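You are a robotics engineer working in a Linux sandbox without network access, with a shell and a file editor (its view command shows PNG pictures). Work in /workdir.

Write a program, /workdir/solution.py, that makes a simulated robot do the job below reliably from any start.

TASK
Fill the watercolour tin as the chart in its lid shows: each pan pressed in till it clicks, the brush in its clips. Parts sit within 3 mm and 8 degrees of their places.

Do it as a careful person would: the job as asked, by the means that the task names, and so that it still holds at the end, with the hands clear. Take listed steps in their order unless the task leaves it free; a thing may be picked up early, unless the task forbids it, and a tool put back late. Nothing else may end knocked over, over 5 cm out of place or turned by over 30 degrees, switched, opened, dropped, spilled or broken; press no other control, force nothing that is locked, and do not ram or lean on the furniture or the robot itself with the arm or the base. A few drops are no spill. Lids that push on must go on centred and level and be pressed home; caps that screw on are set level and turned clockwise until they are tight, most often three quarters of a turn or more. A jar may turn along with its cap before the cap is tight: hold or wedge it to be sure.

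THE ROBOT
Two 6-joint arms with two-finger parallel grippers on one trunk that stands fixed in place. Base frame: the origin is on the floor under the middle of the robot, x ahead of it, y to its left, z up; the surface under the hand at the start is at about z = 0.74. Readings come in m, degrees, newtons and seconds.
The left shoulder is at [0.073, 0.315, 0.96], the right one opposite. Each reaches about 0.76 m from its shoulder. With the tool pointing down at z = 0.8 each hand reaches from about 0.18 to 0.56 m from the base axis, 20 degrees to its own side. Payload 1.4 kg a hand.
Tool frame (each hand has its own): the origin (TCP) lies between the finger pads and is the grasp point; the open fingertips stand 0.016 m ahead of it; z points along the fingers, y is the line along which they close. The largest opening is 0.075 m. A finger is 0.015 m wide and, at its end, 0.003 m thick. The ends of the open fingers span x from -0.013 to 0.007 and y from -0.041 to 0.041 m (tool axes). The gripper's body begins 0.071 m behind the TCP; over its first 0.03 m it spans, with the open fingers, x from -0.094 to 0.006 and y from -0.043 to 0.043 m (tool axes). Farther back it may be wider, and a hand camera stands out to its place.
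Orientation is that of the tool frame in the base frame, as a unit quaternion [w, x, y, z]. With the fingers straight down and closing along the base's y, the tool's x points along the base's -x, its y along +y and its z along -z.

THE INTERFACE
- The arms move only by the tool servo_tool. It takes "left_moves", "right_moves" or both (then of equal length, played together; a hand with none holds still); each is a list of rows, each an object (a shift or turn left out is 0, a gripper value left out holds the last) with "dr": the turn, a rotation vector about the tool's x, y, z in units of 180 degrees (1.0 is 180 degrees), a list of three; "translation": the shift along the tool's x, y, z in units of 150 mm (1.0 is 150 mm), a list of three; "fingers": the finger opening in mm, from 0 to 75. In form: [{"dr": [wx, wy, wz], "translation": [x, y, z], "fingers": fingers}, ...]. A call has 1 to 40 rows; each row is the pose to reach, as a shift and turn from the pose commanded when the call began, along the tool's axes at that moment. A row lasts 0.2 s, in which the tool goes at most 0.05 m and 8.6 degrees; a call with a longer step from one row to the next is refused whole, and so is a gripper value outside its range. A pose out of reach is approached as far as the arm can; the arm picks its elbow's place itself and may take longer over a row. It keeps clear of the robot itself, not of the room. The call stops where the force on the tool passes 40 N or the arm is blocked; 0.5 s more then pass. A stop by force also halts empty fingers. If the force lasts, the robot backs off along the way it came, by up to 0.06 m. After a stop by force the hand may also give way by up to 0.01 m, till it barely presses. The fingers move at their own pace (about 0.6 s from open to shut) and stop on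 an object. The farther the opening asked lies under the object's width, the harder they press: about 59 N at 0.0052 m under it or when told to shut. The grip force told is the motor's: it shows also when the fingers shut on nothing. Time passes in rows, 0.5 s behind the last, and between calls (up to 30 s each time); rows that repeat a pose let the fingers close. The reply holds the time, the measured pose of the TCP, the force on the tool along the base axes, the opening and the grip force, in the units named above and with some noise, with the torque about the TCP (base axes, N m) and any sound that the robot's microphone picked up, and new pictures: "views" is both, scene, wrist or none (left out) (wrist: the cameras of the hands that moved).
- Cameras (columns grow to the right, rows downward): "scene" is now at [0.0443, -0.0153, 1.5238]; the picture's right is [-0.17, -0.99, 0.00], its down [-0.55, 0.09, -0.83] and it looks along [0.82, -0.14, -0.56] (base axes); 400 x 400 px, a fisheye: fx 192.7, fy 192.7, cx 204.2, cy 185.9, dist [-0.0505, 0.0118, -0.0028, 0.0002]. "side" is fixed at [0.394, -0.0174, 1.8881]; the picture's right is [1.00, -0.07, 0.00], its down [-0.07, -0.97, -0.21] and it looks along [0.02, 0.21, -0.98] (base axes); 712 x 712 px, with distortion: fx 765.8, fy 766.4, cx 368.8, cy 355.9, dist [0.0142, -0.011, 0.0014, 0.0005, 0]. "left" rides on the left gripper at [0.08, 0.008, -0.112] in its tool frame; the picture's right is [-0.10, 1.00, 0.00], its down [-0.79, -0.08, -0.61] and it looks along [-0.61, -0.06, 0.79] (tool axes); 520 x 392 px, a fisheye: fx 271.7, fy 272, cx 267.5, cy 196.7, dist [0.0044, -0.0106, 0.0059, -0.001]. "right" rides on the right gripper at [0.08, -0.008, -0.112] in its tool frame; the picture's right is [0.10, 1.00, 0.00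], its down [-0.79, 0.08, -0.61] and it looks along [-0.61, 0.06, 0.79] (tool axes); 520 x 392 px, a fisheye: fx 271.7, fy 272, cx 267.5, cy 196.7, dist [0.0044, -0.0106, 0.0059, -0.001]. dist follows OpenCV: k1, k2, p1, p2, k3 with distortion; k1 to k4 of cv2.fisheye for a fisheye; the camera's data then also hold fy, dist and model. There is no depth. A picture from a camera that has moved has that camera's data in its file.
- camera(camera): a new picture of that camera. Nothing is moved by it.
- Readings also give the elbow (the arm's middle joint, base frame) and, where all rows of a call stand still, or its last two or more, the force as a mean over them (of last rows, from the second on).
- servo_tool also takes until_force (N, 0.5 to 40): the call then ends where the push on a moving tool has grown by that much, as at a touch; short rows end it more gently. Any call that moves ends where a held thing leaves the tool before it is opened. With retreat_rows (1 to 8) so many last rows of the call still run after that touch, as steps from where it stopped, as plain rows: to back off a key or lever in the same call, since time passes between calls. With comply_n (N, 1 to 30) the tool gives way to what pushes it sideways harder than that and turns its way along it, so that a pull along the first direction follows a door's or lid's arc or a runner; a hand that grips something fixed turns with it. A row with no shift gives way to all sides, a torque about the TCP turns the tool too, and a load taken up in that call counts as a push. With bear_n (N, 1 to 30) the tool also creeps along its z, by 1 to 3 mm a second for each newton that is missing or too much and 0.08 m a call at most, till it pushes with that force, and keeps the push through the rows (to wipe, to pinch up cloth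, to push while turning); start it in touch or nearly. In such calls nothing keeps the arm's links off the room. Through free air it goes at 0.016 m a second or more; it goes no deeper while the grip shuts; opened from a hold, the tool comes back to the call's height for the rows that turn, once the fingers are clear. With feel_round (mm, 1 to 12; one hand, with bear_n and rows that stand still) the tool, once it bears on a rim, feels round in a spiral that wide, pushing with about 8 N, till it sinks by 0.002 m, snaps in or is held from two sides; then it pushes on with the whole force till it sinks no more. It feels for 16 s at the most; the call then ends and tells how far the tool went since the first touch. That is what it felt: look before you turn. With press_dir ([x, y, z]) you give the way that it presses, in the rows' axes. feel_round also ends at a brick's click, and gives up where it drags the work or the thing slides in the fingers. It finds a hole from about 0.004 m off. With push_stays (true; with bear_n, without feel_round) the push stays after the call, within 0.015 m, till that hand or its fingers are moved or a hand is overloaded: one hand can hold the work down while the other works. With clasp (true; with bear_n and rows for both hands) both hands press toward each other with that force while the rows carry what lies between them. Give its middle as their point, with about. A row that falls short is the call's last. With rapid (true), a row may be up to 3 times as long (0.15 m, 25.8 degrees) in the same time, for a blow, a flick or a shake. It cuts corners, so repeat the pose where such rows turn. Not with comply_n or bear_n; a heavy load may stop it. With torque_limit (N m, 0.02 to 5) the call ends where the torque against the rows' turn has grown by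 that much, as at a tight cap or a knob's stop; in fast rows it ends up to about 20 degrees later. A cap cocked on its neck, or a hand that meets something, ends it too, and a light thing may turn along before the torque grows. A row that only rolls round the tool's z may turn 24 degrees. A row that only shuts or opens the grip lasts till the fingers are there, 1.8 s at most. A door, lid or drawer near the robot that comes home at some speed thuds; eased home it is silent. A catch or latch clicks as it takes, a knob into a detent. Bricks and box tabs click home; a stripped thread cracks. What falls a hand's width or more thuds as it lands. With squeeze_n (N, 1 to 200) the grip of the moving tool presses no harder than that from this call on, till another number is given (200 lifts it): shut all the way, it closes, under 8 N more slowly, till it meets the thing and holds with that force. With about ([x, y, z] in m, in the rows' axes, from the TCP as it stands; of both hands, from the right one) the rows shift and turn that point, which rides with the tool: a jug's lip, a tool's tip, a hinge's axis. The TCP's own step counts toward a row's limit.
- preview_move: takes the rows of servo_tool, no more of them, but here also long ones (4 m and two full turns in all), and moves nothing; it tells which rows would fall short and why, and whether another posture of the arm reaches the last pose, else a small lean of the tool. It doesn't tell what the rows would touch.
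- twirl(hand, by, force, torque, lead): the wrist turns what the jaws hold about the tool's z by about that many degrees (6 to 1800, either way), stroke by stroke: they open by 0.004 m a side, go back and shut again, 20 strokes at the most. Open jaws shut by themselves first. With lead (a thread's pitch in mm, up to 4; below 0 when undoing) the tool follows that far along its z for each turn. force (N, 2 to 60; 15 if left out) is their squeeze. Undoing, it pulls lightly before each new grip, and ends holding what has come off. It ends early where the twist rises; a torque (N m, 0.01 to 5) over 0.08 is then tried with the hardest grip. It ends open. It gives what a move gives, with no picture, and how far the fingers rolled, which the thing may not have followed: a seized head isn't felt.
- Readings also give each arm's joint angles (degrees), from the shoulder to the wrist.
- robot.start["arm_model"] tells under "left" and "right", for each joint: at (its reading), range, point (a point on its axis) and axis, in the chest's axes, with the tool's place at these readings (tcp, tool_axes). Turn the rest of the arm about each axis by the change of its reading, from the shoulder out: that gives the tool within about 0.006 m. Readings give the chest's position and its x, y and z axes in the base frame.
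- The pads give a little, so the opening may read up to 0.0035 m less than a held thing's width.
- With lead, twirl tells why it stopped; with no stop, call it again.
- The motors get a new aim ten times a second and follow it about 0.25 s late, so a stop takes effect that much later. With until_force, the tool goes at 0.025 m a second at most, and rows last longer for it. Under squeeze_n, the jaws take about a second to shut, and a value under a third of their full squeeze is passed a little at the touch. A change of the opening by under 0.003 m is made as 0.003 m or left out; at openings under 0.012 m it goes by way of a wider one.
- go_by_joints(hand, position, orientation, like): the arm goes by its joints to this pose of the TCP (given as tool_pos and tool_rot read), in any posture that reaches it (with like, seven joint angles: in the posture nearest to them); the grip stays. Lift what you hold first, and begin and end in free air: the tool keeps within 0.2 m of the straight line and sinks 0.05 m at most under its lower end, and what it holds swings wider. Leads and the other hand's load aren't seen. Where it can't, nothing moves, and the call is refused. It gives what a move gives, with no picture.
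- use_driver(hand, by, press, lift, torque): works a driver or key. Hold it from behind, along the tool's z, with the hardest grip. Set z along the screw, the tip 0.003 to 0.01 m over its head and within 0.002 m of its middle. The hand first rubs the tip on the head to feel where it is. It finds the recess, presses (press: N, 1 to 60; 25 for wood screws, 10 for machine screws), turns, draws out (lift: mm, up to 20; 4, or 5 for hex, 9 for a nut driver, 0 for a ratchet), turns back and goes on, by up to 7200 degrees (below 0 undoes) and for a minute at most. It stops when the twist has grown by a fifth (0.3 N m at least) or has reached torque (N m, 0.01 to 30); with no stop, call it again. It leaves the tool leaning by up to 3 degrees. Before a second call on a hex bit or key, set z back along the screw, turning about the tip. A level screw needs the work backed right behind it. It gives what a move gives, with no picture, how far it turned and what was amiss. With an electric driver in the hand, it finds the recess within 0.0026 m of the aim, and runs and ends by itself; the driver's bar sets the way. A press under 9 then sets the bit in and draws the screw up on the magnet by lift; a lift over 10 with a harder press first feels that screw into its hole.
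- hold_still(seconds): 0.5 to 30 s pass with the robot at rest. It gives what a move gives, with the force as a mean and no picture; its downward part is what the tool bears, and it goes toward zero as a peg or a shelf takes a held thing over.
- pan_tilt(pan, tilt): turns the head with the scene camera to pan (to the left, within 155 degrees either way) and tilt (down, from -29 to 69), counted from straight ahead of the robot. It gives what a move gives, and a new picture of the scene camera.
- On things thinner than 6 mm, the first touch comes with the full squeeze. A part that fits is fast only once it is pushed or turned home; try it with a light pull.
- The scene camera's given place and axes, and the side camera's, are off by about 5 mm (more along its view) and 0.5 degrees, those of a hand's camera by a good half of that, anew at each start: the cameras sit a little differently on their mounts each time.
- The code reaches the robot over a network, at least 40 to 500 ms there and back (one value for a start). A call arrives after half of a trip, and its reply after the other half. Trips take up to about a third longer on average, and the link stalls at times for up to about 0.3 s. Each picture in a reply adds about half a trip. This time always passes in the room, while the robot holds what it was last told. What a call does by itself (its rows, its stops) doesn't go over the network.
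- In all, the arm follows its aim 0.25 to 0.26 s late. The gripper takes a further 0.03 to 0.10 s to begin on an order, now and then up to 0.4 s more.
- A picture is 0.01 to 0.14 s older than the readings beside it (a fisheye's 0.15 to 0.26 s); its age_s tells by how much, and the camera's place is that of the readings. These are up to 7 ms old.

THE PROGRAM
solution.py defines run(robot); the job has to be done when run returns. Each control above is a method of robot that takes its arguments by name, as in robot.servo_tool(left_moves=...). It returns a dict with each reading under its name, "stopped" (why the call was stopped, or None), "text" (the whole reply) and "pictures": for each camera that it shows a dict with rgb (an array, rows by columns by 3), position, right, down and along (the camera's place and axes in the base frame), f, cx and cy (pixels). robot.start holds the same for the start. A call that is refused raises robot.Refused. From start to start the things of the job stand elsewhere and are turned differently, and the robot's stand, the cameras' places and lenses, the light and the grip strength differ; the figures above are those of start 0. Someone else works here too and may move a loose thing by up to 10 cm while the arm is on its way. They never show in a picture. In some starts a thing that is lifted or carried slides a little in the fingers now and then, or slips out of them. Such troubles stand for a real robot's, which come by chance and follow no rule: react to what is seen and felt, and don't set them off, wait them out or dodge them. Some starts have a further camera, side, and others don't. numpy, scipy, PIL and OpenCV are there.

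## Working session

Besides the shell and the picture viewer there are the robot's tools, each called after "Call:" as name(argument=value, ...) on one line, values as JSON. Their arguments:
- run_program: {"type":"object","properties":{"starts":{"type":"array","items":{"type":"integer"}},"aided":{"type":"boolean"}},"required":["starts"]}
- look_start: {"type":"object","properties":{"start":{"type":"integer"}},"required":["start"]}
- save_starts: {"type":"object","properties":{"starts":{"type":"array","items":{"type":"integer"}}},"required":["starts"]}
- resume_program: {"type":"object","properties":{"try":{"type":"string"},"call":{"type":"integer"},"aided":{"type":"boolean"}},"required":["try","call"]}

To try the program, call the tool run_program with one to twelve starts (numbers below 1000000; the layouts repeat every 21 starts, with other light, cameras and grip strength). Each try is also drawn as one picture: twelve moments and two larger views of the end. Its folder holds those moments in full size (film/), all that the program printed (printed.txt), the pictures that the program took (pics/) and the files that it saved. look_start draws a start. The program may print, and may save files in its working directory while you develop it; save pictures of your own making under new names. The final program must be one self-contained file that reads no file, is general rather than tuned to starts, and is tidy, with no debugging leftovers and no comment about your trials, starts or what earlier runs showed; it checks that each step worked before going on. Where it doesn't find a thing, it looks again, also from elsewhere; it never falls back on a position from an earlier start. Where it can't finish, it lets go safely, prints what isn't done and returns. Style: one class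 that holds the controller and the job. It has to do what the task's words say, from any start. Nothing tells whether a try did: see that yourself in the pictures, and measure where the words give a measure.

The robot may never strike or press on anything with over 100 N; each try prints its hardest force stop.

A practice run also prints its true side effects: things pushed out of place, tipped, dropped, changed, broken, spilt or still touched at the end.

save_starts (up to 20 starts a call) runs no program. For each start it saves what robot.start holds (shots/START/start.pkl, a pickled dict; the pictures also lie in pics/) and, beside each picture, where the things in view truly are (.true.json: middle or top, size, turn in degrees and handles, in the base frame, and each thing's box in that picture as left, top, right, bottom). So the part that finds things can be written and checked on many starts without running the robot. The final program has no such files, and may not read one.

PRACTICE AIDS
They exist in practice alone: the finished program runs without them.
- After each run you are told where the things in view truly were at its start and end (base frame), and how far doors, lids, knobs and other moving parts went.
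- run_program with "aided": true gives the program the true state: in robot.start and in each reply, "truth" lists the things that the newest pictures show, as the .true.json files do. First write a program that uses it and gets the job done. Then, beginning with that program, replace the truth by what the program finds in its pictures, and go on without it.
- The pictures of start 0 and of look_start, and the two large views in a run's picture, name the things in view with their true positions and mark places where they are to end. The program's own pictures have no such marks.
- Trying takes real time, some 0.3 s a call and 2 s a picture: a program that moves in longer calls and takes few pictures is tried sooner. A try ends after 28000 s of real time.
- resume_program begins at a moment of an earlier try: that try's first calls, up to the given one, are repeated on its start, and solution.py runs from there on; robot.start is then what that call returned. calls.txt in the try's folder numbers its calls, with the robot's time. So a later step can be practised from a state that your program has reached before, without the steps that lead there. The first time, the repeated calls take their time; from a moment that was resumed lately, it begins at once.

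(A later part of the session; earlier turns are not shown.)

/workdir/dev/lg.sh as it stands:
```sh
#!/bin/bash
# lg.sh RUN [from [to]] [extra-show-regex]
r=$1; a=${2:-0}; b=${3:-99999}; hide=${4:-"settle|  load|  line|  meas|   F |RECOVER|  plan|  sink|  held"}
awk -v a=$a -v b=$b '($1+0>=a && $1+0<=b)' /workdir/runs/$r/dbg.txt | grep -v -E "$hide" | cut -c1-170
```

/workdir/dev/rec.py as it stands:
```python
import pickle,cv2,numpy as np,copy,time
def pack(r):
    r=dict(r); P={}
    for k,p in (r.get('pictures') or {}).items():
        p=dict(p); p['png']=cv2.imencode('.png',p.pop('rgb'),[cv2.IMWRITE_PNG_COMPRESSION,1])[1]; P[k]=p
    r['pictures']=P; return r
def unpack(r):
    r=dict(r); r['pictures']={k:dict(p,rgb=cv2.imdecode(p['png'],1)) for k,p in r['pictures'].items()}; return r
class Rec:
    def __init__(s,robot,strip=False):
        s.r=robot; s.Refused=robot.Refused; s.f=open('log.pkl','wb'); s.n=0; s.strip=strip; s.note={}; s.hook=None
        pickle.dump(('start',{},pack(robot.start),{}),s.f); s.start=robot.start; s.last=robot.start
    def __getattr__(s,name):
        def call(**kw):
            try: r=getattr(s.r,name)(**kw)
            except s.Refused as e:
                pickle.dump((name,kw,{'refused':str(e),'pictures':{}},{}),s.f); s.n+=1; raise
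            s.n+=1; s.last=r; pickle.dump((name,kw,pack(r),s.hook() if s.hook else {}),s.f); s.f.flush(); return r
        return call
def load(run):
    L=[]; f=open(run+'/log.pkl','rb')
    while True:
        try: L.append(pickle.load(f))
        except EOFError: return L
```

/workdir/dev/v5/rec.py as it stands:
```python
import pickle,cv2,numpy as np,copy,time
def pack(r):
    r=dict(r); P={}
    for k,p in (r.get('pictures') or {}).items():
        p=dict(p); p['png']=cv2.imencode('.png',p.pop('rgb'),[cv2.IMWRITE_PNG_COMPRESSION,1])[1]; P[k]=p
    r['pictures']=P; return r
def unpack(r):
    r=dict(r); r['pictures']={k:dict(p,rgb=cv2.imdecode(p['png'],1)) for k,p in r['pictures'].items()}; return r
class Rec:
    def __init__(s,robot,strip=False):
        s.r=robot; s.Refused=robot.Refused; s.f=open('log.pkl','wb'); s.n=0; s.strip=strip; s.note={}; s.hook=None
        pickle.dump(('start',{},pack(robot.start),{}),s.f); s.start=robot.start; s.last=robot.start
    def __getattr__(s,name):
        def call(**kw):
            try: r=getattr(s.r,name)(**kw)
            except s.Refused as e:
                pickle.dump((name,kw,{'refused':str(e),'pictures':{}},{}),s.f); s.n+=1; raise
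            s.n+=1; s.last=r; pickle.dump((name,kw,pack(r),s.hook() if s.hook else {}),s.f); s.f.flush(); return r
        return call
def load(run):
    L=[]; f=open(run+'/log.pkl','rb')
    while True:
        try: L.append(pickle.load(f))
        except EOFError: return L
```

```bash
cd /workdir; dev/lg.sh 043_start245 | wc -l; dev/lg.sh 043_start245 | tail -150 | cut -c1-150
```

```text
131
 20   tin moved [ 9.7 -0.1  0. ]
 50   tin moved [-5.1  3.7  0. ]
 52 edge 0.585 tin [ 423.9 -119.9  -87.6] chart [0 1 2 3 4 5 6 7] 45.371247695944284 cpu 20
 52 left [-0.2  0.6  0.2  1.   0.3  1.8 -0.2 -0.5 -0.   6.8  1.7  1.6]
 52 right [ 0.2  0.4  0.6  0.6 -0.9 -5.6 -0.1 -0.6  0.   5.9 -2.6  2.5]
 52 ora4:10(507,-260) blu4:25(443,35) bla4:17(393,54) pin4:23(467,-303) tur4:28(485,63) pur3:24(409,-276) bro2:9(417,-378) red3:22(449,148) gre3:24(49
 52 HANDLE gamboge pan t=119 err [-0.9 -1.5 -0.1] tilt 0/0
 75    heard snap
 77   DONE gamboge pan true [ 0.2 -0.8  0. ] yaw 0 tilt 0
 77 HANDLE crimson pan t=177 err [-0.2  0.9 -0.1] tilt 0/0
101    heard snap
103   DONE crimson pan true [ 0.3 -0.4  0. ] yaw 0 tilt 0
103 HANDLE cobalt pan t=236 err [ 0.8 -0.9 -0.3] tilt 0/0
120    heard thud
120 A step failed: stopped in row 10 (right hand): the held thing left the tool; the commanded pose is now the measured one
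122 A step failed: the fingers do not hold the thing
124 HANDLE cadmium pan t=284 err [ 2.   0.1 -7.7] tilt 0/0
152 A step failed: stopped in row 15 (right hand): the held thing left the tool; the commanded pose is now the measured one
154 A step failed: the fingers do not hold the thing
156 HANDLE mauve pan t=366 err [-1.3 -1.  -0.2] tilt 0/0
179    heard snap
181   DONE mauve pan true [-0.7 -0.1  0. ] yaw 0 tilt 0
181 HANDLE umber pan t=424 err [-0.8 -1.4  0.2] tilt 0/0
184   tin moved [-2.8 -4.9  0. ]
233   stock [ 443.6 -271.6 1006.3] ['ora(295,-144)']
233   review err [ 0.2 -0.2 -4. ] tilt 0/0 False
233   left umber pan true [14.1 -6.9  4. ] yaw 0 tilt 0
233 HANDLE umber pan t=538 err [ 0.2 -0.2 -4. ] tilt 0/0
235   tin moved [0.6 5.4 0. ]
256   review err [ 0.1 -1.1 -0.9] tilt 0/0 False
256   left umber pan true [  16.1 -150.1   -5. ] yaw -3 tilt 0
256 HANDLE umber pan t=601 err [ 0.1 -1.1 -0.9] tilt 0/0
307   review err [ 1.8  4.8 -2. ] tilt 0/8 True
307   left umber pan true [ 7.3 -1.7  4. ] yaw 0 tilt 8
307 HANDLE umber pan t=703 err [ 1.8  4.8 -2. ] tilt 0/8
307   POKE true [ 7.3 -1.7  4. ] yaw 0 tilt 8
323 A step failed: stopped in row 3 (right hand): the force on the tool passed its limit at 40 N (the readings are from after the stop); the commanded
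325 HANDLE cadmium pan t=741 err [ 0.  -1.2 -0.2] tilt 0/0
353    heard snap
355   DONE cadmium pan true [-0.8 -0.5  0. ] yaw 0 tilt 0
355 HANDLE viridian pan t=810 err [-0.2  0.4 -0.3] tilt 0/0
379   review err [-0.3  2.9  0.7] tilt 0/0 False
379   left viridian pan true [-163.8 -144.    -5. ] yaw -2 tilt 0
379 HANDLE viridian pan t=872 err [-0.3  2.9  0.7] tilt 0/0
401   tin moved [ 0.5 -4.   0. ]
409    heard snap
411   DONE viridian pan true [ 0.3 -0.7  0. ] yaw 0 tilt 0
411 HANDLE lampblack pan t=948 err [-0.7  2.2 -0.2] tilt 0/0
467   no tin False
467   review err [-0.5  0.7 -1. ] tilt 0/23 True
467   left lampblack pan true [ 7.3 -0.4  3. ] yaw 0 tilt 23
467 HANDLE lampblack pan t=1067 err [-0.5  0.7 -1. ] tilt 0/23
467   POKE true [ 7.3 -0.4  3. ] yaw 0 tilt 23
487   stock [ 418.  -126.2 1005.9] ['yel(436,-142)']
487   review err [ 0.3  0.6 -1. ] tilt 0/20 True
487   left lampblack pan true [ 6.3 -0.4  3. ] yaw -1 tilt 20
487 HANDLE lampblack pan t=1117 err [ 0.3  0.6 -1. ] tilt 0/20
513   review err [-0.1 -1.3 -1.1] tilt 0/0 False
513   left lampblack pan true [ -59.8 -145.2   -5. ] yaw -2 tilt 0
513 HANDLE cobalt pan t=1186 err [ 34.  -19.4   7.4] tilt 90/180
515   gone yellow [ 435.  -142.4  758.4]
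515 A step failed: the thing is not where it was, or has another colour
517 HANDLE lampblack pan t=1198 err [ 0.1  1.2 -0.5] tilt 0/0
519   stock [ 287.3 -228.6 1008. ] ['bla(388,-116)']
575   no tin False
575   gone black [ 388.2 -116.4  762.3]
575   review err [-1.  -0.9  0. ] tilt 0/17 True
575   left lampblack pan true [ 5.3 -0.4  2. ] yaw 0 tilt 17
575 HANDLE lampblack pan t=1321 err [-1.  -0.9  0. ] tilt 0/17
575   POKE true [ 5.3 -0.4  2. ] yaw 0 tilt 17
593   tin moved [0.4 5.1 0. ]
593   review err [0.7 3.2 0. ] tilt 0/16 True
593   left lampblack pan true [ 4.3 -0.3  2. ] yaw -1 tilt 16
593 HANDLE lampblack pan t=1364 err [0.7 3.2 0. ] tilt 0/16
595   tin moved [-0.2 -5.5  0. ]
618   review err [ 0.1 -1.9 -0.9] tilt 0/0 False
618   left lampblack pan true [ -56.9 -149.3   -5. ] yaw -2 tilt 0
618 HANDLE umber pan t=1438 err [-1.1 -6.   2.4] tilt 44/10
644   review err [-0.  -2.4 -0.7] tilt 0/0 False
644   left umber pan true [  14.1 -151.    -5. ] yaw -2 tilt 0
644 HANDLE umber pan t=1507 err [-0.  -2.4 -0.7] tilt 0/0
696   stock [ 447.2 -273.1 1006.8] ['bla(440,-209)']
696   review err [-0.7 -0.3 -2. ] tilt 0/11 True
696   left umber pan true [ 8.3 -0.7  4. ] yaw -1 tilt 11
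696 HANDLE umber pan t=1618 err [-0.7 -0.3 -2. ] tilt 0/11
696   POKE true [ 8.3 -0.7  4. ] yaw -1 tilt 11
698   tin moved [0.  5.7 0. ]
714   gone black [ 439.6 -208.8  753. ]
714   stock [ 416.4 -105.7 1006. ] ['bro(439,-181)']
714   review err [-0.2  4.7 -1. ] tilt 0/21 True
714   left umber pan true [ 6.3 -0.6  3. ] yaw -1 tilt 21
714 HANDLE umber pan t=1661 err [-0.2  4.7 -1. ] tilt 0/21
740   review err [-0.6 -2.1 -0.6] tilt 0/0 False
740   left umber pan true [  13.1 -150.    -5. ] yaw -2 tilt 0
740 HANDLE lampblack pan t=1734 err [ 0.3 -1.8 -0.4] tilt 0/0
793   no tin False
793   gone black [ 438.2 -209.8  751.6]
793   review None None
793   left lampblack pan true [4.4 0.7 2. ] yaw -1 tilt 18
793 HANDLE umber pan t=1850 err [-0.8 -1.4 -0.6] tilt 0/0
806   no tin False
808   tin moved [-1.9  3.7  0. ]
851   stock [ 446.4 -272.3 1006.5] ['bla(440,-209)']
851   review err [-0.2 -1.2 -2. ] tilt 0/8 True
851   left umber pan true [ 6.3 -0.6  4. ] yaw 0 tilt 8
851 HANDLE lampblack pan t=1980 err [ 0.2 -0.6 -1. ] tilt 0/20
851   POKE true [5.4 0.6 3. ] yaw 1 tilt 20
869   review err [ 0.2 -0.6  0. ] tilt 0/19 True
869   left lampblack pan true [5.4 0.6 2. ] yaw 0 tilt 19
869 HANDLE lampblack pan t=2022 err [ 0.2 -0.6  0. ] tilt 0/19
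895   review err [-0.4 -1.7 -0.9] tilt 0/0 False
895   left lampblack pan true [ -61.9 -148.1   -5. ] yaw -2 tilt 0
895 HANDLE umber pan t=2092 err [-1.3 -1.2  0. ] tilt 0/17
895   POKE true [ 3.3 -0.5  2. ] yaw 0 tilt 17
913   review err [-0.3  2.9  0. ] tilt 0/16 True
913   left umber pan true [ 3.3 -0.5  2. ] yaw 0 tilt 16
913 HANDLE umber pan t=2134 err [-0.3  2.9  0. ] tilt 0/16
939   review err [-0.3 -1.1 -0.6] tilt 0/0 False
939   left umber pan true [ -85.2 -146.1   -5. ] yaw 0 tilt 0
939 HANDLE umber pan t=2201 err [-0.3 -1.1 -0.6] tilt 0/0
992   tin moved [-0.4 -4.3  0. ]
992   review err [-0.9 -1.1  0. ] tilt 0/16 True
992   left umber pan true [ 3.4 -1.5  2. ] yaw -2 tilt 16
992 HANDLE lampblack pan t=2315 err [-1.  -1.7 -1. ] tilt 0/0
994   tin moved [0.1 5.  0. ]
1045   no tin False
1045   review err [-0.1  0.3 -2. ] tilt 0/5 True
1045   left lampblack pan true [ 7.4 -2.9  4. ] yaw -1 tilt 5
1045 TIME LIMIT
1046 Not in place: blue pan, brown pan, black pan, brush
1046 t=2436 cpu 196
```

```bash
cd /workdir; dev/lg.sh 043_start245 0 60 "settle|  load|  line|   F |RECOVER|  plan|  sink" | cut -c1-200; echo ......; dev/lg.sh 043_start245 181 310 "settle|RECOVER|  line" | cut -c1-170
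```

```text
 20   tin moved [ 9.7 -0.1  0. ]
 50   tin moved [-5.1  3.7  0. ]
 52 edge 0.585 tin [ 423.9 -119.9  -87.6] chart [0 1 2 3 4 5 6 7] 45.371247695944284 cpu 20
 52 left [-0.2  0.6  0.2  1.   0.3  1.8 -0.2 -0.5 -0.   6.8  1.7  1.6]
 52 right [ 0.2  0.4  0.6  0.6 -0.9 -5.6 -0.1 -0.6  0.   5.9 -2.6  2.5]
 52 ora4:10(507,-260) blu4:25(443,35) bla4:17(393,54) pin4:23(467,-303) tur4:28(485,63) pur3:24(409,-276) bro2:9(417,-378) red3:22(449,148) gre3:24(496,182) yel3:22(369,1
 52 HANDLE gamboge pan t=119 err [-0.9 -1.5 -0.1] tilt 0/0
 56   meas True err [-0.4  1.1 -0.1] tilt 0/0 misfit 0.079
 58   meas True err [0.4 0.9 0. ] tilt 0/0 misfit 0.182
......
181   DONE mauve pan true [-0.7 -0.1  0. ] yaw 0 tilt 0
181 HANDLE umber pan t=424 err [-0.8 -1.4  0.2] tilt 0/0
184   tin moved [-2.8 -4.9  0. ]
184   plan right final 1.2 pitch 5 w 30 up 1.00 [ 21.  41.   8. -52.   6.  76.]
186   meas True err [-0.4 -1.  -0.1] tilt 0/0 misfit 0.050
188   meas True err [ 4.9 -3.4 -7.6] tilt 0/0 misfit 0.060
194   sink n4 [0.5 0.3 1.4] 
195   held [ 1.  -0.  18.9] gap 0.0288 True
195   plan right final 1.1 pitch 5 w 30 up 1.00 [ 22.  41.   8. -51.   6.  76.]
198   load [ 3.8 -0.  20.3] turn [-0.  -0.2  0. ] true [ 9.   0.7 10.8] tilt 4/5
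198   plan right final 1.0 pitch 5 w 30 up 1.00 [ 22.  41.   7. -50.   6.  76.]
200   load [ 3.8 -0.  20.4] turn [-0.  -0.2  0. ] true [ 9.4 -0.1 11.1] tilt 0/0
202   load [ 3.8 -0.  20.4] turn [-0.  -0.2  0. ] true [ 8.7  0.3 11. ] tilt 1/1
204   load [ 3.8 -0.  20.3] turn [-0.  -0.2  0. ] true [ 8.9 -0.2 10.6] tilt 1/1
205   sink n1 [-1.7 -1.3  0.2] true [11.3 -1.8 10. ] yaw 0 tilt 1
206    F [0.2, -0.4, 7.2] press 0.7637 true [12.2 -4.8  4. ] yaw 0 tilt 2
207    F [-0.9, 0.3, 13.9] press 0.7627 true [12.2 -4.8  4. ] yaw 0 tilt 2
208    F [0.7, 1.2, 18.7] press 0.762 true [12.2 -4.8  4. ] yaw 0 tilt 2
209    F [-0.8, 0.4, 3.1] press 0.765 true [12.2 -3.8  4. ] yaw 0 tilt 2
211   load [ 3.8 -0.  20.3] turn [-0.  -0.2  0. ] true [ 9.   0.4 11.8] tilt 1/1
214   load [ 3.8 -0.  20.3] turn [-0.  -0.2  0. ] true [ 9.6 -0.2 11.2] tilt 1/2
215   sink n1 [-1.9 -1.   0.4] true [ 9.3 -1.7 11. ] yaw 0 tilt 1
216    F [1.8, -0.2, 7.4] press 0.7634 true [10.2 -4.8  4. ] yaw 0 tilt 2
217    F [-0.9, -0.2, 13.7] press 0.7625 true [10.2 -4.8  4. ] yaw 0 tilt 2
218    F [0.6, 1.8, 19.0] press 0.7618 true [10.2 -4.8  4. ] yaw 0 tilt 2
219    F [-1.1, -0.2, 3.9] press 0.7644 true [10.2 -4.8  4. ] yaw 0 tilt 2
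221   load [ 3.8 -0.  20.3] turn [-0.  -0.2  0. ] true [ 8.9 -0.6 10.9] tilt 2/2
224   load [ 3.8 -0.  20.3] turn [-0.  -0.2  0. ] true [ 8.2  0.3 11.4] tilt 1/1
225   sink n1 [-2.1 -0.2  0. ] true [12.3 -1.8 10. ] yaw 0 tilt 1
226    F [-0.3, 0.3, 7.3] press 0.7635 true [13.2 -4.9  4. ] yaw 0 tilt 2
227    F [-0.1, 0.8, 13.4] press 0.7626 true [13.2 -4.9  4. ] yaw 0 tilt 2
228    F [-0.2, 0.2, 16.6] press 0.7621 true [13.2 -4.9  4. ] yaw 0 tilt 2
229    F [-1.7, 1.1, 3.0] press 0.7645 true [13.2 -4.9  4. ] yaw 0 tilt 2
233   stock [ 443.6 -271.6 1006.3] ['ora(295,-144)']
233   review err [ 0.2 -0.2 -4. ] tilt 0/0 False
233   left umber pan true [14.1 -6.9  4. ] yaw 0 tilt 0
233 HANDLE umber pan t=538 err [ 0.2 -0.2 -4. ] tilt 0/0
235   tin moved [0.6 5.4 0. ]
235   plan right stop 5.9 pitch -20 w 30 up 1.00 [ 42.  35.  32. -54. -13.  51.]
237   meas True err [-0.   0.5 -3.1] tilt 0/0 misfit 0.296
239   meas True err [-0.3  0.3 -3. ] tilt 0/0 misfit 0.342
242   sink n2 [ 0.1 -1.2  0.3] 
245   load [-3.2  0.  17.7] turn [0. 0. 0.] true [-2.7  0.3 15.6] tilt 0/0
245   held [-3.2  0.  17.7] gap 0.029 False
245   plan right stop 5.2 pitch -20 w 30 up 1.00 [ 42.  35.  31. -53. -14.  51.]
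248   load [-3.9  0.3 17.1] turn [ 0. -0. -0.] true [-3.6  1.4 15.2] tilt 21/20
248   plan right stop 5.2 pitch -20 w 30 up 1.00 [ 42.  35.  31. -53. -14.  51.]
252   sink n2 [-3.8 -2.2  0.5] true [  16.1 -150.1   -2. ] yaw -2 tilt 1
256   review err [ 0.1 -1.1 -0.9] tilt 0/0 False
256   left umber pan true [  16.1 -150.1   -5. ] yaw -3 tilt 0
256 HANDLE umber pan t=601 err [ 0.1 -1.1 -0.9] tilt 0/0
258   plan right final 1.2 pitch 5 w 30 up 1.00 [ 22.  41.   7. -51.   6.  75.]
260   meas True err [-0.6 -0.6 -0.3] tilt 0/0 misfit 0.015
262   meas True err [-0.5 -0.6 -0.2] tilt 0/0 misfit 0.015
264   sink n1 [1.  0.3 0.3] 
265   held [ 0.9  0.  17.8] gap 0.029 True
265   plan right final 1.1 pitch 5 w 30 up 1.00 [ 22.  41.   7. -51.   6.  75.]
268   load [ 0.6 -0.1 18.2] turn [-0.   0.2  0. ] true [ 0.3  0.6 16.8] tilt 6/6
268   plan right final 1.1 pitch 6 w 30 up 1.00 [ 22.  41.   7. -51.   6.  75.]
270   load [ 0.8 -0.1 18.1] turn [-0.   0.1  0. ] true [ 0.2 -0.3 16.2] tilt 1/1
272   load [ 0.7 -0.2 17.9] turn [-0.  0.  0.] true [-0.4 -0.4 16.7] tilt 0/1
274   load [ 0.8 -0.1 17.9] turn [-0.   0.1  0. ] true [ 0.2  0.  16.9] tilt 0/0
279   sink n5 [-0.7 -0.5  1.9] true [ 4.3 -0.6  4. ] yaw 0 tilt 1
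280    F [-2.1, -0.6, 13.0] press 0.7683 true [ 4.3 -0.6  4. ] yaw 0 tilt 1
281    F [-1.7, 0.9, 18.2] press 0.7667 true [ 4.3 -0.6  4. ] yaw 0 tilt 2
282    F [-1.4, 1.9, 21.9] press 0.7652 true [ 4.3 -0.6  3. ] yaw 0 tilt 5
283    F [-1.7, 0.6, 3.8] press 0.7687 true [ 4.3 -0.6  3. ] yaw 1 tilt 5
285   load [ 0.  -0.1 18.2] turn [ 0.   0.4 -0. ] true [ 0.6  0.  16.3] tilt 1/6
287   load [ 0.   0.  18.1] turn [ 0.   0.4 -0. ] true [ 0.2 -0.9 16.3] tilt 0/5
289   sink n2 [-2.2 -0.9  0.8] true [ 4.3 -1.6  4. ] yaw 1 tilt 5
290    F [-0.3, 0.4, 11.1] press 0.7672 true [ 4.3 -1.6  3. ] yaw 1 tilt 5
291    F [-2.0, -0.8, 16.9] press 0.7662 true [ 4.3 -1.6  3. ] yaw 1 tilt 5
292    F [-2.5, 0.3, 20.9] press 0.7654 true [ 4.3 -1.6  3. ] yaw 1 tilt 5
293    F [-2.3, 0.5, 4.0] press 0.7684 true [ 4.3 -1.6  3. ] yaw 1 tilt 6
295   load [-0.   0.  18.1] turn [ 0.   0.4 -0. ] true [ 1.  -0.1 16.2] tilt 1/6
297   load [-0.1  0.  18.1] turn [ 0.   0.4 -0. ] true [ 0.6 -0.5 15.5] tilt 1/6
299   sink n2 [-2.  -0.4  0.7] true [ 7.3 -1.7  4. ] yaw 0 tilt 7
300    F [-0.4, -0.8, 11.5] press 0.7671 true [ 7.3 -1.7  4. ] yaw 0 tilt 7
301    F [-2.3, -0.5, 15.8] press 0.7662 true [ 7.3 -1.7  4. ] yaw 0 tilt 7
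302    F [-2.2, 0.4, 20.7] press 0.7657 true [ 7.3 -1.7  4. ] yaw 0 tilt 7
303    F [-1.1, 0.5, 3.9] press 0.7687 true [ 7.3 -1.7  4. ] yaw 0 tilt 7
307   review err [ 1.8  4.8 -2. ] tilt 0/8 True
307   left umber pan true [ 7.3 -1.7  4. ] yaw 0 tilt 8
307 HANDLE umber pan t=703 err [ 1.8  4.8 -2. ] tilt 0/8
307   POKE true [ 7.3 -1.7  4. ] yaw 0 tilt 8
```

```bash
cd /workdir; cat dev/dbg.py; cat dev/show.py; cat dev/snap.py; ls runs/043_start245 | head -30
```

```text
import time,sys,functools
from p4 import *
import rec
np.set_printoptions(suppress=True,linewidth=220,precision=1)
PN='gamboge cadmium crimson mauve cobalt viridian umber lampblack'.split(); PN=[n+' pan' for n in PN]+['travel brush']
LOG=None; LIMIT=2400; SNAP='st'
import snap
class Dbg(Job):
    def __init__(s,r):
        super().__init__(r); s.T={}; s.tag=''; s.stocking=False; s.t0=time.process_time()
        r.hook=lambda:dict(qc={h:v.copy() for h,v in s.aim.items()},tag=s.tag,state=s.state.copy(),mount=dict(s.mount),hand=s.hand,slot=s.slot,held=s.load.held.copy() if s.load else None,seated=set(s.seated))
    def say(s,*a): print('%3d'%s.robot.n,*a,flush=True,file=LOG)
    def truth(s,n):
        s.T.update({t['name']:t for t in s.reply.get('truth',[])}); return s.T.get(n)
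    def err(s,pose):
        t=s.truth(PN[s.slot])
        return '' if not t else 'err %s tilt %.0f/%d'%((place(pose)-t['centre'])*1e3,np.degrees(np.arccos(np.clip(pose[2,2],-1,1))),t['tilt'])
    def rel(s):
        t,w=s.truth(PN[s.slot]),s.truth('watercolour tin')
        if not t or not w: return ''
        T=shift([*w['centre'][:2],TABLE])@spin(2,w['yaw']*DEG)@GOALS[s.slot]
        return 'true %s yaw %d tilt %d'%(apply(inverse(T),[t['centre']])[0]*1e3,(t['yaw']-w['yaw']+90)%180-90,t['tilt'])
    def play(s,*a,**k):
        try: super().play(*a,**k)
        finally:
            s.truth('')
            if s.reply.get('heard'): s.say('   heard',s.reply['heard'])
            f=s.reply[s.hand+'_contact_force']
            if s.tag=='press' or norm(f)>12: s.say('   F',f,s.tag,s.reply[s.hand+'_tool_pos'][2],s.rel() if s.slot is not None else '')
    def prepare(s):
        s.tag='prep'; super().prepare(); s.say('edge %.3f'%s.edge,'tin',s.state[-3:]*(1e3,1e3,1/DEG),'chart',s.colours(),np.sort(s.chart,1)[:,1].min(),'cpu %.0f'%(time.process_time()-s.t0))
        for h in s.base: s.say(h,s.state[ARM_STATE[h]]/ARM_UNITS)
        s.say(' '.join('%s%d:%.0f(%.0f,%.0f)'%(NAMES[p.colour.argmin()][:3],len(p.sightings),np.sort(p.colour)[1]-p.colour.min(),*place(p.pose)[:2]*1e3) for p in s.pans),'brush',s.brush and place(s.brush.pose)*1e3)
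    def plan(s,thing):
        p=super().plan(thing); q=s.reach(p.hand,p.pose@p.grasp); g=(p.pose@p.grasp)
        s.say('  plan',p.hand,'final' if p.final else 'stop','%.1f'%p.cost,'pitch %.0f'%np.degrees(-np.arcsin(g[2,0])),'w %.0f'%(width(thing,p.grasp)*1e3),'up %.2f'%p.pose[2,2],np.round(q/DEG)); return p
    def handle(s,thing):
        s.tag='handle'; s.say('HANDLE',PN[s.slot],'t=%.0f'%s.reply['time'],s.err(thing.pose)); super().handle(thing)
    def fetch(s,thing):
        s.tag='fetch'; super().fetch(thing); s.load and s.say('  held',place(s.load.held)*1e3,'gap',s.reply[s.hand+'_finger_gap'],s.load.precise)
    def deliver(s):
        s.tag='deliver'; super().deliver(); s.say('  DONE' if s.slot in s.seated else '  left',PN[s.slot],s.rel())
    def measure(s,thing,view,*a):
        s.truth(''); ok=super().measure(thing,view,*a)
        if s.stocking:
            if not ok: s.say('  gone',NAMES[thing.colour.argmin()],place(thing.pose)*1e3)
        else: s.say('  meas',ok,s.err(thing.pose),'misfit %.3f'%thing.sightings[-1].misfit if thing is not s.brush and thing.sightings else '')
        return ok
    def poke(s,thing):
        s.tag='poke'; s.say('  POKE',s.rel()); super().poke(thing); s.say('  DONE' if s.slot in s.seated else '  left',PN[s.slot],s.rel())
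    def review(s,thing):
        super().review(thing); t=s.assign().get(s.slot)
        if s.slot not in s.seated: s.say('  review',t and s.err(t.pose),t and s.slot<8 and s.in_well(t,s.slot))
    def unseat(s,slot): s.say('  UNSEAT',PN[slot]); super().unseat(slot)
    def in_clips(s,view):
        import p4; tb=p4.track_brush
        def spy(v,g,sp): f=tb(v,g,sp); s.say('  clips',f.sides,f.ends,place(inverse(g)@f.pose)*1e3,s.rel()); return f
        p4.track_brush=spy
        try: return super().in_clips(view)
        finally: p4.track_brush=tb
    def advance(s):
        if SNAP: snap.dump(s,SNAP+'/%d.pkl'%s.robot.n)
        if s.reply['time']>LIMIT: s.say('TIME LIMIT'); return False
        return super().advance()
    def track_load(s,view):
        super().track_load(view); t=s.truth(PN[s.slot]); T=s.tool(s.hand); l=s.load
        s.say('  load',place(l.held)*1e3,'turn',untwist(l.held@inverse(l.grasped))[:3]/DEG,*(['true',apply(inverse(T),[t['centre']])[0]*1e3,'tilt %.0f/%d'%(np.degrees(np.arccos(np.clip((T@l.held)[2,2],-1,1))),t['tilt'])] if t else []))
    def settle(s,goal):
        s.ns+=1; q=s.joints(s.hand); super().settle(goal); s.say('    settle',np.array2string((goal-q)/DEG,precision=2),np.array2string((s.joints(s.hand)-goal)/DEG,precision=2))
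    def line_up(s,target,held,hover,slack):
        s.ns=0; super().line_up(target,held,hover,slack); P=s.tool(s.hand)@held; s.goal=target
        G=s.tool(s.hand,s.sunk(s.joints(s.hand),held,target[2,3]+hover-.004))@held
        s.say('  line %.0f n%d'%(hover*1e3,s.ns),(place(G)-place(target))[:2]*1e3,'z %.1f'%((P[2,3]-target[2,3])*1e3),untwist(inverse(target)@P)[:3]/DEG)
    def sink(s,target,held):
        n=s.robot.n; super().sink(target,held); P=s.tool(s.hand)@held
        s.say('  sink n%d'%(s.robot.n-n),(place(P)-place(target))*1e3,s.rel() if s.load else '')
    def press(s,*a):
        tag,s.tag=s.tag,'press'
        try: return super().press(*a)
        finally: s.tag=tag
    def see_tin(s,view,search=False):
        a=s.tin; r=super().see_tin(view,search)
        if r is None and (search or s.tag=='deliver'): s.say('  no tin',search)
        elif norm(place(a)-place(s.tin))>.004: s.say('  tin moved',(place(s.tin)-place(a))*1e3)
        return r
    def take_stock(s,view,around=None):
        old=list(s.pans); s.stocking=True; super().take_stock(view,around); s.stocking=False; new=[p for p in s.pans if not any(p is o for o in old)]
        if s.tag!='prep' and (around is None or new): s.say('  stock',place(view.pose)*1e3,['%s(%.0f,%.0f)'%(NAMES[p.colour.argmin()][:3],*place(p.pose)[:2]*1e3) for p in new])
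    def recover(s): s.tag='recover'; s.say('RECOVER'); super().recover()
def run(robot,cls=None):
    global LOG
    import p4,traceback
    LOG=open('dbg.txt','w')
    j=(cls or Dbg)(rec.Rec(robot)); p4.print=j.say
    try: j.run()
    except Exception: LOG.write(traceback.format_exc()); print(traceback.format_exc()[-300:])
    j.say('t=%.0f cpu %.0f'%(j.reply['time'],time.process_time()-j.t0)); print('seated',sorted(j.seated),'tries',j.tries)
def restore(s,run,n):
    x=rec.load('/workdir/runs/'+run)[n+1][3]
    s.aim,s.state,s.mount,s.hand,s.seated=x['qc'],x['state'],x['mount'],x['hand'],x['seated']
    s.doubt=s.doubt*0.01; s.doubt[-3:,-3:]=np.diag([.001,.001,.01])**2; s.edge=0.62; s.tries[0]=1
import sys; sys.path.insert(0,'/workdir/dev')
import rec,cv2,numpy as np
def pic(L,n):
    while not L[n][2]['pictures']: n-=1
    r=rec.unpack(L[n][2]); return next(iter(r['pictures'].values()))['rgb']
def sheet(ims,cols,name='m1.png'):
    while len(ims)%cols: ims.append(np.zeros_like(ims[0]))
    cv2.imwrite('/workdir/dev/'+name,np.vstack([np.hstack(ims[i:i+cols]) for i in range(0,len(ims),cols)])[...,::-1])
if __name__=='__main__':
    L=rec.load('/workdir/runs/'+sys.argv[1]); ims=[]; mode=sys.argv[2]
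    for n in map(int,sys.argv[3:]):
        im=pic(L,n)
        if mode=='z': im=cv2.resize(im[110:280,170:370],None,fx=2,fy=2,interpolation=cv2.INTER_CUBIC)
        else: im=cv2.resize(im,(520,392))
        im=np.ascontiguousarray(im); cv2.putText(im,str(n),(3,14),0,.5,(255,0,255),1); ims.append(im)
    sheet(ims,3)
import pickle,zlib,io,os,numpy as np,rec,cv2
def dump(job,path):
    class P(pickle.Pickler):
        def persistent_id(s,o):
            if isinstance(o,np.ndarray) and o.ndim>=2 and o.shape[0]>=392 and o.shape[1]>=400:
                if o.ndim==2: return ('free',o.shape,zlib.compress(np.packbits(o).tobytes(),1))
                return ('rgb',zlib.crc32(np.ascontiguousarray(o[::8,::8]).tobytes())) if o.shape[2]==3 else ('none',)
    os.makedirs(os.path.dirname(path),exist_ok=True)
    with open(path,'wb') as f: P(f).dump({k:v for k,v in job.__dict__.items() if k not in('robot','play')})
_C={}
def log(run):
    if run not in _C:
        _C.clear(); L=rec.load(run); idx={}
        for n,e in enumerate(L):
            for k,p in e[2]['pictures'].items(): idx[zlib.crc32(np.ascontiguousarray(cv2.imdecode(p['png'],1)[::8,::8]).tobytes())]=p['png']
        _C[run]=L,idx
    return _C[run]
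def load(run,n):
    L,idx=log(run); ns=sorted(int(f[:-4]) for f in os.listdir(run+'/st')); n=max(k for k in ns if k<=n); got={}
    class U(pickle.Unpickler):
        def persistent_load(s,p):
            if p[0]=='free': return np.unpackbits(np.frombuffer(zlib.decompress(p[2]),np.uint8))[:p[1][0]*p[1][1]].reshape(p[1])
            if p[0]=='rgb':
                if p[1] not in got: got[p[1]]=cv2.imdecode(idx[p[1]],1) if p[1] in idx else None
                return got[p[1]]
    return n,U(open(run+'/st/%d.pkl'%n,'rb')).load()
class Stop(BaseException): pass
class Replay:
    class Refused(Exception): pass
    def __init__(s,run,n=0,stop=10**9):
        s.L=log(run)[0]; s.n=n; s.stop=stop; s.start=rec.unpack(s.L[0][2]); s.hook=None
    def __getattr__(s,name):
        def call(**kw):
            if s.n>=s.stop or s.n+1>=len(s.L) or s.L[s.n+1][0]!=name: raise Stop
            s.n+=1; r=s.L[s.n][2]
            if 'refused' in r: raise s.Refused(r['refused'])
            return rec.unpack(r)
        return call
def job(run,n,stop=None,cls=None,quiet=False):
    """the job at the last snapshot up to call n, on a robot that replays the log; with stop, played on till that call"""
    import dbg,p4,sys
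    run='/workdir/runs/'+run; dbg.LOG=open('/dev/null','w') if quiet else sys.stdout; dbg.SNAP=None
    n,st=load(run,n); j=(cls or dbg.Dbg)(Replay(run,n,stop or 10**9)); j.__dict__.update(st); p4.print=j.say
    for t in j.pans+[j.brush]:
        if t and not hasattr(t,'tries'): t.tries=0; t.flat=False; t.precise=True
    if stop:
        try:
            while j.attempt(j.advance): pass
        except Stop: pass
    return j
if __name__=='__main__':
    import dbg,p4,sys
    for run in sys.argv[1:]:
        run='/workdir/runs/'+run; dbg.LOG=open('/dev/null','w'); dbg.SNAP=run+'/st'; j=dbg.Dbg(Replay(run)); p4.print=j.say
        try: j.run()
        except Stop: print('stopped')
        print(run,j.robot.n,len(j.robot.L))
calls.txt
dbg.txt
film
film.png
log.pkl
pics
printed.txt
solution.py
st
```

```bash
cd /workdir; cat dev/p2.py
```

```text
from p1 import *


# ---------------------------------------------------------------- pictures

LINEAR = ((np.arange(256) / 255) ** 2.2).astype(np.float32)
CAMERA_MOUNT = {"left": twist((-0.4966, -0.5474, 1.6017, 0.0801, 0.0078, -0.1108)),
                "right": twist((-0.5338, -0.4838, 1.4155, 0.08, -0.0079, -0.1115))}


def make_view(picture, pose):
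    """A fisheye picture with its lens, its pose and the mask of pixels that show the room."""
    rgb = np.asarray(picture["rgb"], np.uint8)
    view = SimpleNamespace(rgb=rgb, pose=pose, focal=np.array([picture["f"], picture["fy"]]),
                           centre=np.array([picture["cx"], picture["cy"]]), dist=picture["dist"],
                           free=np.zeros(rgb.shape[:2], np.uint8))
    view.free[2:-2, 2:-2] = 1
    rows, columns = np.indices(rgb.shape[:2])
    view.free[np.hypot(columns - view.centre[0], rows - view.centre[1]) > 1.02 * view.focal[0]] = 0
    return view


def lens(view, angle):
    square = angle ** 2
    return 1 + square * np.polyval(view.dist[3::-1], square)


def pixels(view, points):
    """Where points given in the camera's frame show."""
    radius = np.hypot(points[..., 0], points[..., 1]) + 1e-12
    angle = np.minimum(np.arctan2(radius, points[..., 2]), 1.5)
    return points[..., :2] * (angle * lens(view, angle) / radius)[..., None] * view.focal + view.centre


def rays(view, uv):
    """The directions of pixels in the camera's frame."""
    m = (uv - view.centre) / view.focal
    radius = angle = norm(m) + 1e-12
    for _ in range(5):
        angle = radius / lens(view, angle)
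    return np.concatenate([m * (np.sin(angle) / radius)[..., None], np.cos(angle)[..., None]], -1)


def project(view, points):
    """Where points given in the base frame show."""
    return pixels(view, (points - place(view.pose)) @ view.pose[:3, :3])


def sample(image, uv, method=cv2.INTER_LINEAR):
    """The image at pixels uv (any shape); zero outside it."""
    flat = uv.reshape(-1, 2).astype(np.float32)
    padded = np.resize(flat, (len(flat) // 512 + 1, 512, 2))
    values = cv2.remap(image, padded, None, method).reshape((-1,) + image.shape[2:])
    return values[:len(flat)].reshape(uv.shape[:-1] + image.shape[2:])


def in_sight(view, uv):
    return sample(view.free, uv, cv2.INTER_NEAREST) > 0


def cover(view, points, grow=0):
    """Take the outline of points (camera frame) out of the view's free pixels."""
    hull = cv2.convexHull(np.round(pixels(view, points)).astype(np.int32))
    cv2.fillConvexPoly(view.free, hull, 0)
    cv2.polylines(view.free, [hull], True, 0, 1 + 2 * grow)


def cover_boxes(view, boxes):
    """Mask boxes (pose in the base frame, half size)."""
    for pose, half in boxes:
        cover(view, apply(inverse(view.pose) @ pose, grid(*[np.linspace(-h, h, 2 + int(h / 0.02)) for h in half])), 1)


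def cover_hand(view, mount, gap):
    """Mask the fingers and the gripper's body."""
    for side in (-1, 1):
        outline = [(x, side * (gap / 2 + y), z) for z, thick in ((0.016, 0.0025), (-0.01, 0.0075), (-0.058, 0.028))
                   for x in (z - 0.02, 0.0065) for y in (0, thick)]
        cover(view, apply(inverse(mount), outline[:8]), 2)
        cover(view, apply(inverse(mount), outline[4:]), 2)
    cover(view, apply(inverse(mount), grid((-0.094, 0.008), (-0.06, 0, 0.06), (-0.066, -0.1))), 4)


def hidden(eye, points, boxes):
    """Which points lie behind one of the boxes as seen from the eye."""
    behind = np.zeros(len(points), bool)
    for pose, half in boxes:
        start, ends = apply(inverse(pose), [eye])[0], apply(inverse(pose), points)
        times = (np.array([-half, half])[:, None] - start) / (ends - start + 1e-12)
        enter, leave = times.min(0).max(-1), times.max(0).min(-1)
        behind |= (enter < leave) & (enter < 0.995) & (leave > 0)
    return behind


def find_edges(image, uv, normals, reach):
    """The offset along each normal to the steepest rise of the image, and the rise's contrast."""
    steps = np.arange(-reach - 1.5, reach + 1.6, 0.5)
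    along = normals[:, ::-1] * (-1, 1)
    lines = uv[:, None, None] + normals[:, None, None] * steps[:, None, None] + along[:, None, None] * [[-1], [0], [1]]
    profile = sample(image, lines, cv2.INTER_CUBIC).mean(2)
    rise, steps = profile[:, 2:] - profile[:, :-2], steps[1:-1]
    row = np.arange(len(uv))
    k = (rise * np.exp(-0.5 * (steps / reach) ** 2))[:, 2:-2].argmax(1) + 2
    before, peak, after = rise[row, k - 1], rise[row, k], rise[row, k + 1]
    offset = np.clip(0.5 * (before - after) / np.minimum(before - 2 * peak + after, -1e-9), -1, 1)
    return steps[k] + 0.5 * offset, peak / (profile[row, k + 1] + 0.01)


def edge_normals(view, pose, edges):
    """Pixels of edge points (point, tangent, bright side), and normals towards the bright side."""
    uv, ahead, bright = pixels(view, apply(pose, edges[0] + 1e-4 * np.array([0 * edges[1], edges[1], edges[2]])))
    normals = unit((ahead - uv)[:, ::-1] * (-1, 1))
    return uv, normals * np.sign(((bright - uv) * normals).sum(-1))[:, None]


def edge_points(segments):
    """Points, tangents and bright sides along segments (start, end, bright side, count)."""
    rows = [(np.add(a, np.subtract(b, a) * (i + 0.5) / n), unit(np.subtract(b, a)), side)
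            for a, b, side, n in segments for i in range(n)]
    return np.array(rows, float).transpose(1, 0, 2)


def least_squares(residuals, steps, spread, offset=0.0, scale=1.0, rounds=3):
    """Robust Gauss-Newton about zero, with a prior of the given spread about -offset."""
    x = np.zeros(len(steps))
    for _ in range(rounds):
        r = residuals(x + np.vstack([np.zeros(len(x)), np.diag(steps)]))
        slopes = (r[1:] - r[0]) / np.reshape(steps, (-1, 1))
        weighted = slopes / (scale ** 2 + r[0] ** 2)
        stiffness = weighted @ slopes.T + np.diag(1 / np.square(spread))
        tries = x - np.outer([0.5, 1, 2, 4], np.linalg.solve(stiffness, weighted @ r[0] + (x + offset) / np.square(spread)))
        costs = np.log1p((residuals(tries) / scale) ** 2).sum(1) + norm((tries + offset) / spread) ** 2
        x = tries[costs.argmin()]
    return x, stiffness


# ---------------------------------------------------------------- the tin

FLOOR, WELL_Y, WELL_PITCH, CLIP_Y = 0.0054, 0.0085, 0.022, -0.03
WELL_X = (np.arange(8) - 3.5) * WELL_PITCH
CARD = LID @ shift((0, 0, -0.0059))
SQUARES = CARD @ shift(grid(WELL_X, [0.056], [0]))
WELLS = shift(grid(WELL_X, [WELL_Y], [0.011]))
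CLIPS = shift((0, CLIP_Y, 0.012))
PAN_ROW = (shift((0, WELL_Y, 0.011)), np.array([0.088, 0.016, 0.007]))


def tin_edges(eye, lid):
    """The tin's borders between black and white that show from the eye (tin frame)."""
    tray, card, hinge = [], [], LID @ spin(0, lid)
    for s in (-1, 1):
        z = FLOOR if s * eye[0] < 0.1 else 0.013
        tray.append(((s * 0.1001, -0.037, z), (s * 0.1001, 0.037, z), (-s, 0, 0), 18))
        z = FLOOR if s * eye[1] < 0.043 else 0.013
        tray.append(((-0.094, s * 0.043, z), (0.094, s * 0.043, z), (0, -s, 0), 32))
        if s * eye[0] < 0.1:
            tray.append(((s * 0.103, -0.037, 0.013), (s * 0.103, 0.037, 0.013), (s, 0, 0), 8))
        if s * eye[0] < 0.09:
            card.append(((s * 0.0979, 0.012, 0), (s * 0.0979, 0.08, 0), (-s, 0, 0), 10))
        for x in WELL_X:
            u = 0.056 + s * 0.0159
            card.append(((x + s * 0.0097, 0.043, 0), (x + s * 0.0097, 0.069, 0), (s, 0, 0), 4))
            card.append(((x - 0.007, u, 0), (x + 0.007, u, 0), (0, s, 0), 3))
    if eye[1] < 0.043:
        tray.append(((-0.094, -0.0463, 0.013), (0.094, -0.0463, 0.013), (0, -1, 0), 16))
    card.append(((-0.09, 0.0077, 0), (0.09, 0.0077, 0), (0, 1, 0), 16))
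    edges = edge_points(tray)
    edges = edges[:, ~hidden(eye, edges[0], [PAN_ROW, (hinge @ shift((0, 0.052, -0.004)), np.array([0.106, 0.046, 0.008]))])]
    if unit(eye - place(SQUARES[3])) @ hinge[:3, 2] > 0.2:
        chart = edge_points(card) @ hinge[:3, :3].T
        chart[0] += place(hinge @ inverse(LID) @ CARD)
        edges = np.concatenate([edges, chart[:, ~hidden(eye, chart[0], [PAN_ROW])]], 1)
    return edges


def fit_tin(view, image, guess, angle):
    """Fit the tin's pose and its lid's angle. The fit is good if most edges match, and sure if those of an end do too."""
    start = pose = inverse(view.pose) @ guess
    lid = angle
    for reach in (7, 5, 3, 2, 1.5):
        edges = tin_edges(place(inverse(pose)), lid)
        uv, normals = edge_normals(view, pose, edges)
        shown = in_sight(view, uv) & in_sight(view, uv + 3 * normals) & in_sight(view, uv - 3 * normals)
        if shown.sum() < 30:
            return SimpleNamespace(pose=guess, shown=0, count=0, score=0, good=False, sure=False)
        points, uv, normals = edges[0, shown], uv[shown], normals[shown]
        offset, contrast = find_edges(image, uv, normals, reach)
        clear, swing = contrast > 0.12, np.cross((1, 0, 0), points - place(LID)) * (points[:, 2:] > 0.015)

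        def residuals(x):
            moved = pixels(view, apply(pose @ twist(x[..., :6]), points + x[..., 6:, None] * swing)) - uv
            return ((moved * normals).sum(-1) - offset + 0.1)[..., clear]

        x, stiffness = least_squares(residuals, [1e-4] * 3 + [1e-5] * 3 + [1e-4], [0.03] * 3 + [0.01] * 3 + [0.02],
                                     np.r_[untwist(inverse(start) @ pose), lid - angle], reach / 4)
        misses = np.abs(residuals(x))
        pose, lid = pose @ twist(x[:6]), lid + x[6]
    good, ends = misses < 0.7, np.abs(points[:, 0]) > 0.1
    fit = SimpleNamespace(pose=view.pose @ pose, lid=lid, shown=len(points), count=good.sum(), stiffness=stiffness)
    fit.score = (np.sqrt(contrast[clear]) * np.exp(-(misses / 0.7) ** 2)).sum()
    fit.good = fit.count > max(0.6 * fit.shown, 40)
    fit.sure = fit.good and good[ends[clear]].sum() > max(0.5 * ends.sum(), 5)
    return fit


def track_tin(view, guess, lid):
    """The best fit of the tin from a guess, and from around that if not all edges match at once."""
    image = cv2.GaussianBlur(LINEAR[view.rgb.min(2)], (0, 0), 0.7)
    fit = fit_tin(view, image, guess, lid)
    if fit.count < 0.88 * fit.shown:
        others = [fit_tin(view, image, guess @ shift(step), lid) for step in grid((-0.004, 0, 0.004), (-0.003, 0, 0.003), [0])]
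        fit = max(others, key=lambda other: other.score + 2 * (other.score == fit.score))
    return fit


# ---------------------------------------------------------------- the fingers

def finger_edges(gap):
    """The fingers' outline as their own camera sees it (tool frame)."""
    segments = []
    for s in (-1, 1):
        outer, inner = np.array([[(6.5, 2.9, 16), (6.5, 7.7, -11.2), (6.8, 19.5, -40)],
                                 [(-6.6, 0, 16), (-27.3, 0.5, -10), (-46.7, 2.1, -30)]]) * (1e-3, s * 1e-3, 1e-3)
        tip = np.array([(0.0065, s * 0.0009, 0.016), (0.0065, s * 0.002, 0.016)])
        for line, side, count in ((outer, (0, s, 0), 8), (inner, (0, -s, 0), 6), (tip, (0, 0, 1), 3)):
            line = line + (0, s * gap / 2, 0)
            segments += [(a, b, side, count) for a, b in zip(line, line[1:])]
    return edge_points(segments)


def fit_mount(views, nominal):
    """Where the camera sits on the hand, from views of the fingers at different openings; and the share that fits."""
    images = [cv2.GaussianBlur(LINEAR[view.rgb].mean(2), (0, 0), 0.7) for view in views]
    start = pose = inverse(nominal)
    for reach in (7, 5, 3, 2, 1.5, 1.5):
        found = []
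        for view, image in zip(views, images):
            edges = finger_edges(view.gap)
            uv, normals = edge_normals(view, pose, edges)
            offset, contrast = find_edges(image, uv, normals, reach)
            found.append((edges[0], uv + offset[:, None] * normals, normals, contrast > 0.2))
        points, uv, normals, clear = map(np.concatenate, zip(*found))

        def residuals(x):
            return ((pixels(views[0], apply(twist(x) @ pose, points)) - uv) * normals).sum(-1)[..., clear]

        x, _ = least_squares(residuals, [1e-4] * 3 + [1e-5] * 3, [0.005] * 3 + [0.002, 0.002, 0.003],
                             untwist(pose @ inverse(start)), reach / 5)
        share = (np.abs(residuals(x)) < 0.4).sum() / len(points)
        pose = twist(x) @ pose
    return inverse(pose), share
```

```bash
cd /workdir/dev; python show.py 043_start245 f 184 235 258 268 270 274 307 403 405
```

```text
(no output)
```

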